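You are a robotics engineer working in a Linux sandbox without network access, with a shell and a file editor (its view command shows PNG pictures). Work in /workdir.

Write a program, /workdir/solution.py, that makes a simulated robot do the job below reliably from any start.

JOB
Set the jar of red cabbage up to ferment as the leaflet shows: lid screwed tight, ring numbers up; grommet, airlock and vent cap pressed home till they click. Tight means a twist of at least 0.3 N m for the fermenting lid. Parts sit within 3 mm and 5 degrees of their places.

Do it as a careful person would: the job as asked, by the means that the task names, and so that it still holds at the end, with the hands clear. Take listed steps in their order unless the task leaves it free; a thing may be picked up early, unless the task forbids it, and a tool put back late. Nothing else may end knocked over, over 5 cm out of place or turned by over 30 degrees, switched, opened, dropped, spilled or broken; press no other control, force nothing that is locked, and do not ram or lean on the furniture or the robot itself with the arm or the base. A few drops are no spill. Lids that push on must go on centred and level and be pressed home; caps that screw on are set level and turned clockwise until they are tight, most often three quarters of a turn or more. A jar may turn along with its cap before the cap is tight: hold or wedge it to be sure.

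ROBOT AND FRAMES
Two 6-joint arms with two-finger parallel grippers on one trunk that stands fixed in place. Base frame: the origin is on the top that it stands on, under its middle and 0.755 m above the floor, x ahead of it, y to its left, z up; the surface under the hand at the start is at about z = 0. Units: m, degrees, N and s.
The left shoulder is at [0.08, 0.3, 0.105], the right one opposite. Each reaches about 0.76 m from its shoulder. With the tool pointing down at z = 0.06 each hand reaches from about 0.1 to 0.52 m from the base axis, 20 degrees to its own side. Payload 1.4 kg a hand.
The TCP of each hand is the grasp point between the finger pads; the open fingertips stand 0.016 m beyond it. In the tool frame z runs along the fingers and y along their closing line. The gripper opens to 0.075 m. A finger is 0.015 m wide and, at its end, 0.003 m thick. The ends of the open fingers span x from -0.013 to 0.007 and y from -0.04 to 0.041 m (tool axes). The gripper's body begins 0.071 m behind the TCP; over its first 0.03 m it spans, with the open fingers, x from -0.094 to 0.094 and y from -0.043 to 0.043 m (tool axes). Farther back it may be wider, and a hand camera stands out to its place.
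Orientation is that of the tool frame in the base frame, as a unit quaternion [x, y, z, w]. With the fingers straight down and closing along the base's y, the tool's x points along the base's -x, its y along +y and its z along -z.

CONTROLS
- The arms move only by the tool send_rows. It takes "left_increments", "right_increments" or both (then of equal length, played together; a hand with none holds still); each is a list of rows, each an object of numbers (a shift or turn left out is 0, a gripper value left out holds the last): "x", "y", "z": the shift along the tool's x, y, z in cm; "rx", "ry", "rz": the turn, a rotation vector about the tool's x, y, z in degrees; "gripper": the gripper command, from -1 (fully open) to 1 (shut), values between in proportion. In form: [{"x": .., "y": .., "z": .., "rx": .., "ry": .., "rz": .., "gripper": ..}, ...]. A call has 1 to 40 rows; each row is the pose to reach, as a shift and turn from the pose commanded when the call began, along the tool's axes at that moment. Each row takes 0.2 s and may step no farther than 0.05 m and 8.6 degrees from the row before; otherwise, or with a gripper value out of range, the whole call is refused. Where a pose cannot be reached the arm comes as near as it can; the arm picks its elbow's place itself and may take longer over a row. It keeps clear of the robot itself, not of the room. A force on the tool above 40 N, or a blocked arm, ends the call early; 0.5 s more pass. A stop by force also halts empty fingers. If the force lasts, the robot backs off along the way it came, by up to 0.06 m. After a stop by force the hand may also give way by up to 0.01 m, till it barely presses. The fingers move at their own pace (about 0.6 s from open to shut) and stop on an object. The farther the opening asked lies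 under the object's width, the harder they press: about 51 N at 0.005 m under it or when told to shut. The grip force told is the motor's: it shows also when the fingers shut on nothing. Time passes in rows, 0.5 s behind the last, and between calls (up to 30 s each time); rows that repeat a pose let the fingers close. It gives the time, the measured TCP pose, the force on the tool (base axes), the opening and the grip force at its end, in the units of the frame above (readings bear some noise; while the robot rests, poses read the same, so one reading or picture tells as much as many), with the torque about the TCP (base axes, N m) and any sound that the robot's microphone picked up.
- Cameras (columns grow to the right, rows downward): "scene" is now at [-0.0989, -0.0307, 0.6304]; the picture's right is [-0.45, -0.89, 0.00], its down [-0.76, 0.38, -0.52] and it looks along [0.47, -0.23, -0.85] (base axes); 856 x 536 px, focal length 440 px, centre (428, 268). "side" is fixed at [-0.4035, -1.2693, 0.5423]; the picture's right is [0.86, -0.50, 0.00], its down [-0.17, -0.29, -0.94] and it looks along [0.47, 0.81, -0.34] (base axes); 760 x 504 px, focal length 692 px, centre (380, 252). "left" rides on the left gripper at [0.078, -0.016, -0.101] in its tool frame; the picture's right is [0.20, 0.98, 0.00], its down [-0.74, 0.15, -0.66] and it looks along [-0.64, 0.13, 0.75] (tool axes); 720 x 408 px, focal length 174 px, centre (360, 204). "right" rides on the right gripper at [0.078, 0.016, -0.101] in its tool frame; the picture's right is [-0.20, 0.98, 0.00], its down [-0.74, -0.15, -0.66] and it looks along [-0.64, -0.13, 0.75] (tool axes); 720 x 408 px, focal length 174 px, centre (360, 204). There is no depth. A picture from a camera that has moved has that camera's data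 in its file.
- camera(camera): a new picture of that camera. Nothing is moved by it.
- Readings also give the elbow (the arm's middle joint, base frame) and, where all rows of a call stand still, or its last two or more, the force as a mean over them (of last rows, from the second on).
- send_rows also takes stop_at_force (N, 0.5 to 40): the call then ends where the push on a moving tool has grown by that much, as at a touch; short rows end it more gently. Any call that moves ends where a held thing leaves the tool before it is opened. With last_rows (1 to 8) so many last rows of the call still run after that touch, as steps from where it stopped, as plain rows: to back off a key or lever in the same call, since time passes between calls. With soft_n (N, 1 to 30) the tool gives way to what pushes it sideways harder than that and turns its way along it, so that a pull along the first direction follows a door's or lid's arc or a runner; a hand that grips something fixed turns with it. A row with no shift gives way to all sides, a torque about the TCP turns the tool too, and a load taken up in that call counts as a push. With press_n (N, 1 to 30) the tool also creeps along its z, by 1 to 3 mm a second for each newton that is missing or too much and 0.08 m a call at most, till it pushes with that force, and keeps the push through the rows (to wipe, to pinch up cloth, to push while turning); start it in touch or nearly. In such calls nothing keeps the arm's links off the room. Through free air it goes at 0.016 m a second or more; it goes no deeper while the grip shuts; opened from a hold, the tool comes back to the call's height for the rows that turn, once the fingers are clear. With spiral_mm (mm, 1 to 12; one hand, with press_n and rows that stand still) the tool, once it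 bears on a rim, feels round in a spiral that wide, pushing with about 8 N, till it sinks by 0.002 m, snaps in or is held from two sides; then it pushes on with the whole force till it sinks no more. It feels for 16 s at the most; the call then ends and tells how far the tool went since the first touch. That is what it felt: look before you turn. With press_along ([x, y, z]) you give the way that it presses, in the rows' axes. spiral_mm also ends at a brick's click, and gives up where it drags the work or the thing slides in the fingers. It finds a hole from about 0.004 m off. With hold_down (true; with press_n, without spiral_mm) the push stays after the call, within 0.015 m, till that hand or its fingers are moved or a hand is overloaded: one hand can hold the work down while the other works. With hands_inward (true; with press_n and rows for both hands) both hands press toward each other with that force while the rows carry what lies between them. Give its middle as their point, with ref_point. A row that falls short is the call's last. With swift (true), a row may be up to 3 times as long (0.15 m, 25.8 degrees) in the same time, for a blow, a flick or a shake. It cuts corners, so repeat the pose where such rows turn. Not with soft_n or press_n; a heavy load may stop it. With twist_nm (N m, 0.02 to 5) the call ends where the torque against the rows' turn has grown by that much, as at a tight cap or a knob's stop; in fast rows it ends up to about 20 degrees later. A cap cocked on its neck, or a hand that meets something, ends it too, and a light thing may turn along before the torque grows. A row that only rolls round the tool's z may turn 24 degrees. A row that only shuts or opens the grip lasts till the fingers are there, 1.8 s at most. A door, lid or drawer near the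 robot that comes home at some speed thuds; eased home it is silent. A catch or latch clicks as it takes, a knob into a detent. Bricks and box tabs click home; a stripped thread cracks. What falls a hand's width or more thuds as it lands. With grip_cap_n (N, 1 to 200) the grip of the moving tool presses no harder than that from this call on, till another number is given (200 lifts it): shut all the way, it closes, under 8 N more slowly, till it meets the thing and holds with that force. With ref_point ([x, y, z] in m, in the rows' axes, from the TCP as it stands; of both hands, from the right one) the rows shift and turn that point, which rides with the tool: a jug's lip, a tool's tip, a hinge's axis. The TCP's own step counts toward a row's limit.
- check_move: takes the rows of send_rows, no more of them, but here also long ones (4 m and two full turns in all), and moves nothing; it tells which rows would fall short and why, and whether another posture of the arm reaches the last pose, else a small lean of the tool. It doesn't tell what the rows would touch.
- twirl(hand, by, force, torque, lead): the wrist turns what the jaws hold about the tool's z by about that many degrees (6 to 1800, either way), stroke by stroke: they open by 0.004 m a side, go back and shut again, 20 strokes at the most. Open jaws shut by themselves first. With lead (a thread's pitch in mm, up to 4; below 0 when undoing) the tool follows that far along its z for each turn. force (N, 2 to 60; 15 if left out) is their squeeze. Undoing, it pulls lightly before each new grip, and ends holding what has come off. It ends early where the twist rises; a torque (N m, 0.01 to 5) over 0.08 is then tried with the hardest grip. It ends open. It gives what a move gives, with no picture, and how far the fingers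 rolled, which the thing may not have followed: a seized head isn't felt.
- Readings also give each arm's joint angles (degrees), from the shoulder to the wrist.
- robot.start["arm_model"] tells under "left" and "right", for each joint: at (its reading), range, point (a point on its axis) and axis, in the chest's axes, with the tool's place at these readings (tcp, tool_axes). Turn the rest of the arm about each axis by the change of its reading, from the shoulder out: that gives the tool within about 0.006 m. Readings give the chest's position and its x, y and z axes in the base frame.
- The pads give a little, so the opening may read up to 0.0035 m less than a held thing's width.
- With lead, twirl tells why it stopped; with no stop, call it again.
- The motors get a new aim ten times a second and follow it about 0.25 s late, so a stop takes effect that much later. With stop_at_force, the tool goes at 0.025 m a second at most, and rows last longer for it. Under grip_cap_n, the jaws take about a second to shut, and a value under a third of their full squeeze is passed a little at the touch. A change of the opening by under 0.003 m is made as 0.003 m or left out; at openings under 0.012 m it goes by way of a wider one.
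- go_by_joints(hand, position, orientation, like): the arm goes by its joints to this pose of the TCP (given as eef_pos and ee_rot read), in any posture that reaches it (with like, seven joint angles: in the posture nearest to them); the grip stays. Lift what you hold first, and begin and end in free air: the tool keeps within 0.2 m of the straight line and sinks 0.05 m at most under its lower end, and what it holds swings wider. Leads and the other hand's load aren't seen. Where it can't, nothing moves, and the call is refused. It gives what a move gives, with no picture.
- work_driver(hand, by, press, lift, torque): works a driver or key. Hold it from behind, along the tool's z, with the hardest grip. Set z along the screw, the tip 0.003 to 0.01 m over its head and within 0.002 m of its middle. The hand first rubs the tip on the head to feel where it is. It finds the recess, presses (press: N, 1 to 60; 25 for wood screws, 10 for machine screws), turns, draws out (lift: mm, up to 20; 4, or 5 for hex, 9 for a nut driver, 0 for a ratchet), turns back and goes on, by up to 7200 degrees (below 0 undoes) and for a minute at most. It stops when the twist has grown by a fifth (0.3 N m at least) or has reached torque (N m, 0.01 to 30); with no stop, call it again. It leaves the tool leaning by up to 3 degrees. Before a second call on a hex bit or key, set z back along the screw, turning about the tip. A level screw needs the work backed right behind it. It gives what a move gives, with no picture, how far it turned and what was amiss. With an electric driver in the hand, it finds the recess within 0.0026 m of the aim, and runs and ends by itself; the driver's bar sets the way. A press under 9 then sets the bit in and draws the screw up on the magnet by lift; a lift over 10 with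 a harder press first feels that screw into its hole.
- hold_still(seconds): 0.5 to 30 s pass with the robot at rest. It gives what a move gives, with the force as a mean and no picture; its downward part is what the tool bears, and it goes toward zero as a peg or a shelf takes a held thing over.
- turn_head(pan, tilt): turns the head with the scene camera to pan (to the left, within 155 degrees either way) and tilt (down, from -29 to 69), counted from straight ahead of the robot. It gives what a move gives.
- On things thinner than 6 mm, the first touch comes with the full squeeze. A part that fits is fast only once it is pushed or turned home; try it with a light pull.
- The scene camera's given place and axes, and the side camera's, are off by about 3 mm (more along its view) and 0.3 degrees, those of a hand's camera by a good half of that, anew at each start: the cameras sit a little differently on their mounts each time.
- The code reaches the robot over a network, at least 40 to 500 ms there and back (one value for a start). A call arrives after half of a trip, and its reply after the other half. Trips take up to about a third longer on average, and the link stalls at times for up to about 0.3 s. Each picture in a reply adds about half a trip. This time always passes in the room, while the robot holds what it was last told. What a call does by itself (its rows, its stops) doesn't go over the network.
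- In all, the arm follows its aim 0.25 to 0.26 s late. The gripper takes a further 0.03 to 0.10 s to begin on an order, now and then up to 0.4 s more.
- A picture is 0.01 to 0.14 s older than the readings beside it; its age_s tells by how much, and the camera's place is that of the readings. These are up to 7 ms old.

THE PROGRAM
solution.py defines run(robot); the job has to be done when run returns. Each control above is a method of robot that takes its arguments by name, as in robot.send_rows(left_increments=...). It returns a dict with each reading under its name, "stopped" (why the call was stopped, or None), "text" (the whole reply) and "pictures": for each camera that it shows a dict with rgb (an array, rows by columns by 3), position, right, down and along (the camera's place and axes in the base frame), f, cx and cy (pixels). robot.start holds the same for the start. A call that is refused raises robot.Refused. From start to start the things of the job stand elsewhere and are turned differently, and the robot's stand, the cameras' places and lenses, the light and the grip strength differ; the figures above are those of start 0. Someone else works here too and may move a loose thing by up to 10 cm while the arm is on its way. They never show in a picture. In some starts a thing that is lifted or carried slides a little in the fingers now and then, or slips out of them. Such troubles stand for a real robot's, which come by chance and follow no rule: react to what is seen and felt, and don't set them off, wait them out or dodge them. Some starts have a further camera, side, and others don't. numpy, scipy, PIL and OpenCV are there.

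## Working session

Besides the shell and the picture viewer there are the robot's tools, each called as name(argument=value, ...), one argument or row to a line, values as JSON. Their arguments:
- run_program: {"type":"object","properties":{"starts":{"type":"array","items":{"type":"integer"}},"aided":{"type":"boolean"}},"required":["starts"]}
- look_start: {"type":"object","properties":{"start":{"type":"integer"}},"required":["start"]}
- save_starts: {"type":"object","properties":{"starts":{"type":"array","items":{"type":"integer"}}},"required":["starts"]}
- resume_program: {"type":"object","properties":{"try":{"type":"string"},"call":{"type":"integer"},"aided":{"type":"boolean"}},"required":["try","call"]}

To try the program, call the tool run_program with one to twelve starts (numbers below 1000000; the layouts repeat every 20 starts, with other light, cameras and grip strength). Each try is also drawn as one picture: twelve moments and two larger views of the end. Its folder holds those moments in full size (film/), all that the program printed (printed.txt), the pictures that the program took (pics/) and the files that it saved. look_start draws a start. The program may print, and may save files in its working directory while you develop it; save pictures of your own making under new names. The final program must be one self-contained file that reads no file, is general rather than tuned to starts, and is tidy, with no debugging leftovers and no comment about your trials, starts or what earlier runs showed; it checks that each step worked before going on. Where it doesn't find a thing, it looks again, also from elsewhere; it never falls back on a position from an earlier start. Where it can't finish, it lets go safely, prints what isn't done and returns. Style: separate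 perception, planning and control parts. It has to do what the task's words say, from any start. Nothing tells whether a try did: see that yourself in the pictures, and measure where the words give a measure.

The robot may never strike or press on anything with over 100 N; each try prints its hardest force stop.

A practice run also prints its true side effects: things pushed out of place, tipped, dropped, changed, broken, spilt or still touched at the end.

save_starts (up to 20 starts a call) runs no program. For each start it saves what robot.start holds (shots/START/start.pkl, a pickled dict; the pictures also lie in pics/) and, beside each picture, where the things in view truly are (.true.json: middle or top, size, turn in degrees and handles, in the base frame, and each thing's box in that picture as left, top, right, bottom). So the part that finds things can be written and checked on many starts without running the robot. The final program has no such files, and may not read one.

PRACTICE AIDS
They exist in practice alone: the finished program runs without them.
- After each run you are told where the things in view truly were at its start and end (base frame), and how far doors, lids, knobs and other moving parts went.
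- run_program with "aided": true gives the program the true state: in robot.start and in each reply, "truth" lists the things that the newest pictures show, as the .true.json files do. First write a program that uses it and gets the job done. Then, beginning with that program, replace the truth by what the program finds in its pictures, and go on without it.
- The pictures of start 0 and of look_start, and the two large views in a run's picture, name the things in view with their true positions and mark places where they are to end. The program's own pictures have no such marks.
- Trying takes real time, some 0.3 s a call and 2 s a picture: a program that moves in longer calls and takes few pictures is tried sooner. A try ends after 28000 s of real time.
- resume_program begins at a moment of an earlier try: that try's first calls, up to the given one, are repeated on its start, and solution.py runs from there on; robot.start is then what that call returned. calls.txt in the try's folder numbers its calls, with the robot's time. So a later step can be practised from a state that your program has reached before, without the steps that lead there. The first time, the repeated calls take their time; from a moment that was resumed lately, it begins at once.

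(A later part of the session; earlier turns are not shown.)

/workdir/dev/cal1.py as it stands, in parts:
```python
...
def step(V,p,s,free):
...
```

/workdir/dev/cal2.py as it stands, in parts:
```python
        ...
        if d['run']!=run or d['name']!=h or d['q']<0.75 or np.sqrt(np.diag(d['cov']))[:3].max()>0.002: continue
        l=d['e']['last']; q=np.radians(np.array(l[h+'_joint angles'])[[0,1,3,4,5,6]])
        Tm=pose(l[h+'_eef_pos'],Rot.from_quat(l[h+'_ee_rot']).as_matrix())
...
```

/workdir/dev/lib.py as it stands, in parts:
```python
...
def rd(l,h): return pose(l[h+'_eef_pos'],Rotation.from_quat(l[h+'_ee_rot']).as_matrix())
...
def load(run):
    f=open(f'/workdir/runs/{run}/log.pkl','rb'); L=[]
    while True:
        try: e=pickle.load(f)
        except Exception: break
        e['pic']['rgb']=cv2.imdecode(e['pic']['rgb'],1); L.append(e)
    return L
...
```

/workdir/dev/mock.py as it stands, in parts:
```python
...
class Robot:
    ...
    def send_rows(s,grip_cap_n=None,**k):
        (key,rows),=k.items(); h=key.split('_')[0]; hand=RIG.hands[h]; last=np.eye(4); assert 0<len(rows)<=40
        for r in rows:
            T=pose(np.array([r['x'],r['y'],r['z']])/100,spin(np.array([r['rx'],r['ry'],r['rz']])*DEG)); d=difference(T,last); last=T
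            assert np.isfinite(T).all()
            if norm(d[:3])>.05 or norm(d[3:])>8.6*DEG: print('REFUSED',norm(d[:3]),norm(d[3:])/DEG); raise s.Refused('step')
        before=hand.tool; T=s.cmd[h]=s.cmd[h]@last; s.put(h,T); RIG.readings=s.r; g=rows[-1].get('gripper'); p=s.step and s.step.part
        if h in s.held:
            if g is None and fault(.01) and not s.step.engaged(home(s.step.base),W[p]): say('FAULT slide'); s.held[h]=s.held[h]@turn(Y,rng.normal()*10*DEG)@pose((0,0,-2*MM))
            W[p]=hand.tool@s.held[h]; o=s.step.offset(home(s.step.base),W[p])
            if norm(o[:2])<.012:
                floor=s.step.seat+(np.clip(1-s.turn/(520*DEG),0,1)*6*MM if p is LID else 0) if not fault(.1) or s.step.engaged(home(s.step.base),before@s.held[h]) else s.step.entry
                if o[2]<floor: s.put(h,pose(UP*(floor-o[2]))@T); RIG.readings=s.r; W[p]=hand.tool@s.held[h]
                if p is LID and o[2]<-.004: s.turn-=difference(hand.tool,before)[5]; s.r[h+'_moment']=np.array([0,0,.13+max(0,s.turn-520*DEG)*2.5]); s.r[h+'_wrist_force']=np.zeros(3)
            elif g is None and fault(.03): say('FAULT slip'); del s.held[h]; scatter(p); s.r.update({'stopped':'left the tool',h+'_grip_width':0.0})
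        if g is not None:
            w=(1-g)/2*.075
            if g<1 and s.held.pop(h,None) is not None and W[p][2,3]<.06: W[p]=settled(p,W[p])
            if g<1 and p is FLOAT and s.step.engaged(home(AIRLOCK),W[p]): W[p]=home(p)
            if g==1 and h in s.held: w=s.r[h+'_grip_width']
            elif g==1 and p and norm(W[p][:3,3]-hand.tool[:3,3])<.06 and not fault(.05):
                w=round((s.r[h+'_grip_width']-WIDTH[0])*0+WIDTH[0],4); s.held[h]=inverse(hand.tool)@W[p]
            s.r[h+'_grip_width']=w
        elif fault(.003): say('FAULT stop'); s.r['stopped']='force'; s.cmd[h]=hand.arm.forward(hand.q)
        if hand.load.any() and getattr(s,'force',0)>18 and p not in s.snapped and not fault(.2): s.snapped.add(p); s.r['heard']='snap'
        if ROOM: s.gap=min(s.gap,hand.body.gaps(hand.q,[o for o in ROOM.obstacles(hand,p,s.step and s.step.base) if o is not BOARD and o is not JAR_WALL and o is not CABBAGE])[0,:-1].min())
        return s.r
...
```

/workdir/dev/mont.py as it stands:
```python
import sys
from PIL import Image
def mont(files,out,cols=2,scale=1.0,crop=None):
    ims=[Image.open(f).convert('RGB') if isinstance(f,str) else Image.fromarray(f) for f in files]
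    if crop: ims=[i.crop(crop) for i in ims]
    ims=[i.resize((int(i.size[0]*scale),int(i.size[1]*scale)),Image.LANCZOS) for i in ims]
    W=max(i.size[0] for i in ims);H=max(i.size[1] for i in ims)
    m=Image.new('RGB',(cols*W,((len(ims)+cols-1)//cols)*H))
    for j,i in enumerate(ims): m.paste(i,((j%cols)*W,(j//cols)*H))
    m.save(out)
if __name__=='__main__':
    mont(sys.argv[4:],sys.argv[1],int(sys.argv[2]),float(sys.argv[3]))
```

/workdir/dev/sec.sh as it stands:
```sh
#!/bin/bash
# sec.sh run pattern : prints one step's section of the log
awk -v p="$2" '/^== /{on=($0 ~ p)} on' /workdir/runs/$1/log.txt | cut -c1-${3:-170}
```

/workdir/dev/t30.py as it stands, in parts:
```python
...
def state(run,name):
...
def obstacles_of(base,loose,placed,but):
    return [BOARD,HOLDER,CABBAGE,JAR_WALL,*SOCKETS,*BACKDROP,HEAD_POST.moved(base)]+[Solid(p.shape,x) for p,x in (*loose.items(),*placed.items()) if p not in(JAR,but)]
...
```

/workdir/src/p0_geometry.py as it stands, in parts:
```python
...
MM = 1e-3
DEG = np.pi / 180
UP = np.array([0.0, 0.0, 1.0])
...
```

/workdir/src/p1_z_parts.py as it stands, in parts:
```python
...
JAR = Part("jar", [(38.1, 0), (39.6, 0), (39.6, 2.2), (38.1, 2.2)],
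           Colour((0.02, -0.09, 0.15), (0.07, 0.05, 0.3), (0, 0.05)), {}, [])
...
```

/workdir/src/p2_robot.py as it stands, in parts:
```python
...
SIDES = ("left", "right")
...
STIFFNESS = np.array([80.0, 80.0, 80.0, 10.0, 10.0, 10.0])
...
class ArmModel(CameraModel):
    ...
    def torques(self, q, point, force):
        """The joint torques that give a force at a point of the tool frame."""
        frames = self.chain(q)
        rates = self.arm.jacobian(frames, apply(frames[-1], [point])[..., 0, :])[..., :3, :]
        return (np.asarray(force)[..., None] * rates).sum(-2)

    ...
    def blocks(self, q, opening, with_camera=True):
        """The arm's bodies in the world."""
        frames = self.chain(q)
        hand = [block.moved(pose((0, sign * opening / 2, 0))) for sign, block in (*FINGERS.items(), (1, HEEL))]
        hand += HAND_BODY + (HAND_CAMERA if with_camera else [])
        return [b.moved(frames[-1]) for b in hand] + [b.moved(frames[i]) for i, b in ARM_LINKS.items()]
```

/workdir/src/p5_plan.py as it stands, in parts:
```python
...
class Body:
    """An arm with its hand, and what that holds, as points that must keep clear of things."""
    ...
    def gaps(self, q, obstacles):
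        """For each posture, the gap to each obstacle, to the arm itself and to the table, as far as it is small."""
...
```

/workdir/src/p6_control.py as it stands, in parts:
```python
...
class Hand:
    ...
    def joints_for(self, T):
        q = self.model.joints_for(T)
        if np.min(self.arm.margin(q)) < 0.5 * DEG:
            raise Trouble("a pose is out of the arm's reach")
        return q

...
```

```bash
cd /workdir && cat dev/lib.py | head -40; cat dev/t30.py | head -30
```

```text
import glob,pickle,json,sys,time,os
exec(''.join(open(f).read() for f in sorted(glob.glob('/workdir/src/p*.py'))))
sys.path.insert(0,'/workdir/dev')
from mont import mont
np.set_printoptions(linewidth=200,precision=3,suppress=True)
def rd(l,h): return pose(l[h+'_eef_pos'],Rotation.from_quat(l[h+'_ee_rot']).as_matrix())
def start(s): return pickle.load(open(f'/workdir/shots/{s%20}/start.pkl','rb'))
def truth0(s): return {t['name']:t for c in('side','left','right','scene') for t in json.load(open(f'/workdir/shots/{s%20}/pics/000_{c}.true.json'))['things']}
def draw(v,curves=(),scale=1,crop=None,blocks=False,gamma=1):
    im=cv2.resize((np.clip(v.image/255,0,1)**gamma*255).astype(np.uint8),None,fx=scale,fy=scale,interpolation=cv2.INTER_CUBIC)
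    if blocks:
        for b in v.blocks:
            if v.depth(b.corners).min()>0.005:
                cv2.polylines(im,[cv2.convexHull(np.clip((v.project(b.corners)+.5)*scale,-1e4,1e4).astype(np.int32))],True,(0,255,255),1)
    for P,col in curves:
        P=np.asarray(P)
        if len(P)==0: continue
        uv=v.project(P[v.depth(P)>0.01]) if P.shape[1]==3 else P
        for p in (uv+0.5)*scale-0.5:
            if np.abs(p).max()<1e4: cv2.circle(im,(int(round(p[0]*16)),int(round(p[1]*16))),10,col,-1,cv2.LINE_AA,4)
    if crop is not None:
        c=(np.array(crop)*scale).astype(int); im=cv2.copyMakeBorder(im,600,600,600,600,cv2.BORDER_CONSTANT)[c[1]+600:c[3]+600,c[0]+600:c[2]+600]
    return im
def filepic(path):
    from PIL import Image
    d=json.load(open(path[:-4]+'.json')); d['rgb']=np.array(Image.open(path).convert('RGB')); return d
def load(run):
    f=open(f'/workdir/runs/{run}/log.pkl','rb'); L=[]
    while True:
        try: e=pickle.load(f)
        except Exception: break
        e['pic']['rgb']=cv2.imdecode(e['pic']['rgb'],1); L.append(e)
    return L
def replay(run,upto=None):
    """views of a logged run, localised anew"""
    st=pickle.load(open(f'/workdir/runs/{run}/start.pkl','rb')); L=load(run)[:upto]
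    arms={h:Arm(st['arm_model'][h],np.array([0,0,.105])) for h in SIDES}
    S=Sight(arms,{c:filepic(f'/workdir/runs/{run}/pics/000_{c}.png') for c in SIDES}); S.anchor(filepic(f'/workdir/runs/{run}/pics/000_scene.png')); V=[]
    for e in L:
        J={h:arms[h].joints_for(rd(e['last'],h)) for h in SIDES}
from lib import *
def say(*a): pass
def state(run,name):
    P={p.name:p for p in(*PARTS,JAR)}
    for f in sorted(glob.glob(f'/workdir/runs/{run}/state_*.pkl'),key=lambda f:float(f.split('state_')[1].split('_')[0])):
        d=pickle.load(open(f,'rb'))
        if len(d['placed'])-1==[s.part.name for s in LEAFLET].index(name): break
    arms={h:Arm(d['start']['arm_model'][h],np.array([0,0,.105])) for h in SIDES}
    models={h:ArmModel(arms[h],d['base'],View(h,d['pictures'][h]).told) for h in SIDES}
    for h in SIDES: models[h].__dict__.update(d['models'][h])
    loose,placed=({P[n]:x[0] for n,x in d[k].items()} for k in('loose','placed'))
    return models,d['base'],loose,placed,STEP_OF[P[name]]
def obstacles_of(base,loose,placed,but):
    return [BOARD,HOLDER,CABBAGE,JAR_WALL,*SOCKETS,*BACKDROP,HEAD_POST.moved(base)]+[Solid(p.shape,x) for p,x in (*loose.items(),*placed.items()) if p not in(JAR,but)]
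def lean(g): return np.arctan2(-g.hold[0,2],-g.hold[2,2])/DEG
if __name__=='__main__':
  for run,name in (('026_start64','airlock'),('026_start74','day counter ring'),('026_start76','airlock float'),('026_start70','vent cap'),('026_start75','vent cap')):
    models,base,loose,placed,step=state(run,name); T=loose[step.part]; obs=obstacles_of(base,loose,placed,step.part)
    print(run,name,T[:3,3]/MM,T[:3,2],'feet',[apply(base,[models[h].arm.foot])[0]/MM for h in SIDES])
    t0=time.time(); g=plan_transfer(models,step,rested(Sighting(step.part,T,0)).T,placed[step.base],obs); print('  transfer',g and (g.side,lean(g),g.cost),time.time()-t0)
    gs=grasps_of(models,working_holds(step),Solid(step.part.shape,T),obs); print('  working',[(g.side[0],round(lean(g)),round(g.cost,1)) for g in gs])
    t0=time.time(); gs=grasps_of(models,carrying_holds(step),Solid(step.part.shape,T),obs); print('  carrying',[(g.side[0],round(lean(g)),round(g.width*1e3),round(g.cost,1)) for g in gs],time.time()-t0)
    for g in gs[:4]:
        t0=time.time(); w=plan_setting_down(models,step,g,placed[step.base],obs); print('     down',w and ((w.tool@w.hold)[:3,3]/MM,w.cost),time.time()-t0)
```

```bash
cd /workdir && cat > dev/t52.py <<'EOF'
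"""postures and gaps at pictures: t52.py RUN part pic..."""
from t30 import *
run,name=sys.argv[1:3]; L=load(run); models,base,loose,placed,step=state(run,name)
for n in map(int,sys.argv[3:]):
    e=L[n]; h=e['cam']; m=models[h]; m.state=e['states'][h]; q=m.arm.joints_for(rd(e['last'],h)); obs=obstacles_of(base,loose,placed,step.part)
    names=['board','holder','cabbage','jar','s1','s2','back1','back2','post']+[p.name for p in(*loose,*placed) if p not in(JAR,step.part)]+['self','table']
    g=Body(m,e['last'][h+'_grip_width']).gaps(q,obs)[0]/MM
    print(n,h,'q',np.round(q/DEG,1),'lo',np.round((q-m.arm.low)/DEG),'hi',np.round((m.arm.high-q)/DEG),{k:round(x) for k,x in zip(names,g) if x<25},'F',e['last'][h+'_wrist_force'],'tcp',e['last'][h+'_eef_pos'])
    print('     lead/10N',np.round(m.torques(q,np.array([0,0,.03]),-10*UP)/STIFFNESS/DEG,1),e['last'][h+'_joint angles'])
    o=SIDES[1-SIDES.index(h)]; qo=models[o].arm.joints_for(rd(e['last'],o)); print('     other arm gap',Body(m,e['last'][h+'_grip_width']).gaps(q,models[o].blocks(qo,.075))[0,:-2].min()/MM)
EOF
python3 dev/t52.py 027_start77 airlock 109 111; python3 dev/t52.py 027_start77 "vent cap" 130 131 132; python3 dev/t52.py 027_start76 "airlock float" 105 106 107 113
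```

```text
109 right q [  33.2 -102.5  145.9  -62.4   29.2   10.9] lo [181.  75. 134.  12. 117. 129.] hi [140. 131.  15. 164.  59. 107.] {'cabbage': 18, 'jar': 6, 'fermenting lid': 13} F [2.9, 2.5, 2.7] tcp [0.3159, -0.027, 0.2184]
     lead/10N [ 0.   2.6  3.  13.6  2.4 -0. ] [33.3, -12.6, 0.0, 159.7, -75.9, 61.0, 10.8]
     other arm gap 30.0
111 right q [  33.5 -102.8  146.1  -61.2   29.4    9.3] lo [181.  75. 134.  13. 117. 127.] hi [140. 131.  15. 163.  59. 109.] {'cabbage': 16, 'jar': 7, 'press plate': 24, 'stoneware weight': 25, 'fermenting lid': 15} F [2.4, 4.0, 5.2] tcp [0.3146, -0.0262, 0.2148]
     lead/10N [ 0.   2.6  3.  13.7  2.3  0. ] [33.5, -12.8, 0.0, 159.9, -75.1, 60.7, 9.3]
     other arm gap 30.0
130 left q [-78.3 -74.2  80.9  44.    6.1  -4.7] lo [ 95. 104.  69. 118.  94. 113.] hi [226. 102.  80.  58.  82. 123.] {} F [0.2, 2.2, 0.5] tcp [0.1673, -0.1478, 0.1166]
     lead/10N [-0.1  3.2  2.6  6.7 -0.8 -0.1] [78.3, 15.8, 0.0, 94.6, 30.3, 96.1, 4.6]
     other arm gap 30.0
131 left q [-78.4 -71.9  88.9  33.8   6.5  -4.5] lo [ 95. 106.  77. 108.  95. 114.] hi [226. 100.  72.  68.  81. 122.] {'board': 20} F [0.6, -0.6, 1.4] tcp [0.1676, -0.1486, 0.0695]
     lead/10N [-0.1  3.2  2.5  6.7 -0.9 -0.1] [78.4, 18.1, 0.0, 102.5, 20.1, 96.5, 4.5]
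     other arm gap 30.0
132 left q [-78.2 -71.5  92.6  28.7   6.8  -4.2] lo [ 95. 107.  81. 103.  95. 114.] hi [226.  99.  69.  73.  81. 122.] {'board': 3, 'table': 13} F [-0.4, 0.0, 1.8] tcp [0.1698, -0.147, 0.0529]
     lead/10N [-0.1  3.2  2.5  6.9 -0.9 -0.1] [78.2, 18.5, 0.0, 106.4, 15.0, 96.8, 4.3]
     other arm gap 30.0
105 right q [ 41.6 -92.  107.9  92.5  -1.2   8.6] lo [190.  86.  96. 167.  87. 127.] hi [131. 120.  53.   9.  89. 109.] {'self': 8} F [1.3, 0.0, 0.5] tcp [0.16, -0.2071, 0.0855]
     lead/10N [ 0.   0.7  0.8 -7.3  0.2  0.2] [41.6, -1.9, 0.0, 121.6, 78.8, 91.2, 8.5]
     other arm gap 30.0
106 right q [ 41.3 -89.1 114.7  82.6  -1.5   8.2] lo [189.  89. 103. 157.  87. 126.] hi [132. 117.  47.  19.  89. 110.] {'board': 17, 'self': 2} F [-0.8, 0.4, 1.8] tcp [0.1601, -0.2095, 0.0452]
     lead/10N [ 0.   0.7  0.7 -7.3  0.2  0.2] [41.3, 1.0, 0.0, 128.4, 68.9, 91.5, 8.3]
     other arm gap 30.0
107 right q [ 40.5 -87.7 117.4  77.9  -1.8   7.7] lo [188.  90. 105. 152.  86. 126.] hi [133. 116.  44.  24.  90. 110.] {'board': 2, 's2': 23, 'self': 0, 'table': 9} F [0.1, 1.7, 6.6] tcp [0.1622, -0.2118, 0.028]
     lead/10N [ 0.   0.7  0.7 -7.1  0.3  0.2] [40.5, 2.2, 0.0, 131.2, 64.2, 91.7, 7.7]
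     other arm gap 30.0
113 left q [-75.  -46.9  55.3  58.7 -29.4  67.6] lo [ 98. 131.  43. 133.  59. 186.] hi [223.  75. 106.  43. 117.  50.] {'board': 4, 'vent cap': 24, 'table': 1} F [-0.6, 0.8, 2.3] tcp [0.1516, -0.2214, 0.0338]
     lead/10N [-0.1  3.6  2.3  4.5  2.5 -0.4] [75.0, 43.1, 0.0, 69.1, 44.8, 60.5, -67.6]
     other arm gap 15.262317236777234
```

```bash
cd /workdir && dev/sec.sh 027_start77 "== vent" 200 | grep -v -E "merits|stops so far" | head -24; ls runs/027_start77/film; python3 - <<'EOF'
import sys; sys.path.insert(0,'dev')
from lib import *
L=load('027_start77')
for n in range(128,138):
    e=L[n]; print(n,e['cam'],e['last']['clock'],e['last']['left_joint angles'],e['last']['left_eef_pos'],e['last']['right_joint angles'],e['last']['right_eef_pos'], '%.2f'%e['fit'])
EOF
```

```text
== vent cap t=657 resume at 418 cpu 100
grasp direct left lean 36 width 38 cost 2.8
  look c424 pics [130, 8, 11] cap q0.89 (m0.83 s0.94 sh3.0) at [-118.6 -117.1   16.9] tilt 2.3 | true [-119. -117.   18.] tilt 0
  look c426 pics [131, 130] cap q0.86 (m0.74 s0.94 sh2.0) at [-119.1 -116.7   17. ] tilt 1.9 | true [-119. -117.   18.] tilt 0
  at grasp [ 4.03  0.67 -3.89 -0.05  0.32 -0.03]
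  pic 132 left fit 0.51
  look c428 pics [132, 130, 131] cap q0.81 (m0.64 s0.92 sh3.0) at [-119.1 -115.5   17.6] tilt 1.2 | true [-119. -117.   18.] tilt 0
  at grasp [ 5.17  0.27  0.41 -0.89 -1.72  0.09]
TROUBLE the fingers do not get round the vent cap true [-119. -117.   18.] tilt 0 
grasp direct right lean 36 width 38 cost 3.4
  look c437 pics [133, 8, 11] cap q0.92 (m0.87 s0.96 sh3.0) at [-118.3 -117.1   17.4] tilt 0.9 | true [-119. -117.   18.] tilt 0
  look c439 pics [134, 133] cap q0.90 (m0.83 s0.94 sh2.0) at [-118.9 -116.8   17.1] tilt 1.4 | true [-119. -117.   18.] tilt 0
  at grasp [ 0.36 -0.43 -0.55  0.    0.45 -0.07]
  look c441 pics [135, 133, 134] cap q0.89 (m0.86 s0.92 sh3.0) at [-118.9 -117.3   17.5] tilt 0.2 | true [-119. -117.   18.] tilt 0
  at grasp [ 0.55 -0.29 -0.3  -0.45 -0.82 -0.29]
  closed 37.6 force 21.2
  watcher left
  measure c449 pics [136, 137] cap q0.86 (m0.76 s0.93 sh1.6) at [  0.3  -0.6 273.7] tilt 1.7 | true [  1.  -1. 274.] tilt 2 moved [ 0.53 -1.42 -0.04 -1.97  0.22]
       lid s0.91 sh1.3 ring s0.88 sh1.4 grommet s0.81 sh1.0 airlock s0.73 sh1.6 cam [-0.3  0.  -0.1]
  offset [  0.38  -0.71 103.67] entry 77.0 tilt 1.7
  measure c452 pics [138, 139] cap q0.76 (m0.71 s0.79 sh1.5) at [ -2.1   1.9 251.3] tilt 7.8 | true [ -2.   2. 251.] tilt 9 moved [-0.38  0.13 -0.5  -0.85  0.57]
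       lid s0.87 sh1.4 ring s0.87 sh1.4 grommet s0.88 sh1.0 airlock s0.68 sh1.3 cam [-0.2  0.  -0.5]
  offset [-1.66  1.33 81.39] entry 77.0 tilt 7.8
  poised [-0.25  0.53  0.04 -0.   -0.33]
00_0s.png
01_34s.png
02_83s.png
03_128s.png
04_164s.png
05_239s.png
06_298s.png
07_363s.png
08_457s.png
09_627s.png
10_736s.png
11_783s.png
128 right 656.9 [32.6, 10.4, 0.0, 77.2, 65.6, 82.1, 31.5] [0.3578, 0.0554, 0.2074] [50.1, -3.3, 0.0, 76.3, 68.4, 95.1, 1.2] [0.2864, -0.0505, 0.2828] 0.91
129 left 656.9 [32.6, 10.4, 0.0, 77.2, 65.6, 82.1, 31.5] [0.3578, 0.0554, 0.2074] [50.1, -3.3, 0.0, 76.3, 68.4, 95.1, 1.2] [0.2864, -0.0505, 0.2828] 1.00
130 left 670.2 [78.3, 15.8, 0.0, 94.6, 30.3, 96.1, 4.6] [0.1673, -0.1478, 0.1166] [-29.7, -13.8, 0.0, 98.4, 79.3, 90.1, 0.0] [0.2509, -0.4093, 0.2009] 0.83
131 left 672.7 [78.4, 18.1, 0.0, 102.5, 20.1, 96.5, 4.5] [0.1676, -0.1486, 0.0695] [-29.7, -13.8, 0.0, 98.4, 79.3, 90.1, 0.0] [0.2508, -0.4092, 0.2009] 0.63
132 left 674.6 [78.2, 18.5, 0.0, 106.4, 15.0, 96.8, 4.3] [0.1698, -0.147, 0.0529] [-29.7, -13.8, 0.0, 98.4, 79.3, 90.1, 0.0] [0.2507, -0.4092, 0.2008] 0.51
133 right 696.5 [-29.5, -13.2, 0.0, 97.9, 79.0, 91.3, 0.2] [0.2528, 0.4135, 0.2014] [35.5, -29.4, 0.0, 135.4, 56.2, 59.7, -56.5] [0.1856, -0.1461, 0.0931] 0.86
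134 right 699.0 [-29.5, -13.2, 0.0, 97.9, 79.0, 91.3, 0.2] [0.2527, 0.4135, 0.2013] [33.4, -25.3, 0.0, 144.4, 46.2, 57.6, -60.1] [0.186, -0.1485, 0.0442] 0.75
135 right 701.0 [-29.5, -13.2, 0.0, 97.9, 79.0, 91.3, 0.2] [0.2527, 0.4135, 0.2012] [33.1, -23.4, 0.0, 147.4, 41.5, 57.0, -60.3] [0.1868, -0.1477, 0.0279] 0.75
136 right 717.4 [27.0, 4.4, 0.0, 96.0, 53.4, 63.7, 37.1] [0.3309, 0.0526, 0.1782] [48.0, 7.2, 0.0, 63.2, 75.4, 91.8, 1.3] [0.3054, -0.0337, 0.2825] 0.98
137 left 717.4 [27.0, 4.4, 0.0, 96.0, 53.4, 63.7, 37.1] [0.3309, 0.0526, 0.1782] [48.0, 7.2, 0.0, 63.2, 75.4, 91.8, 1.3] [0.3054, -0.0337, 0.2825] 1.00
```

```bash
cd /workdir; ls; wc -l src/*.py; cat dev/build.sh
```

```text
__pycache__
dev
kin0.py
kin1.py
pics
runs
shots
solution.py
src
start0
v
   170 src/p0_geometry.py
   157 src/p1_things.py
   118 src/p1_z_parts.py
   239 src/p2_robot.py
   266 src/p3_views.py
   405 src/p4_parts.py
   456 src/p5_plan.py
   198 src/p6_control.py
   749 src/p7_job.py
  2758 total
#!/bin/bash
# build.sh [extra files]: concatenates src + extras into solution.py
cd /workdir; cat src/p*.py "$@" > solution.py; python3 -m py_compile solution.py && wc -l solution.py
```

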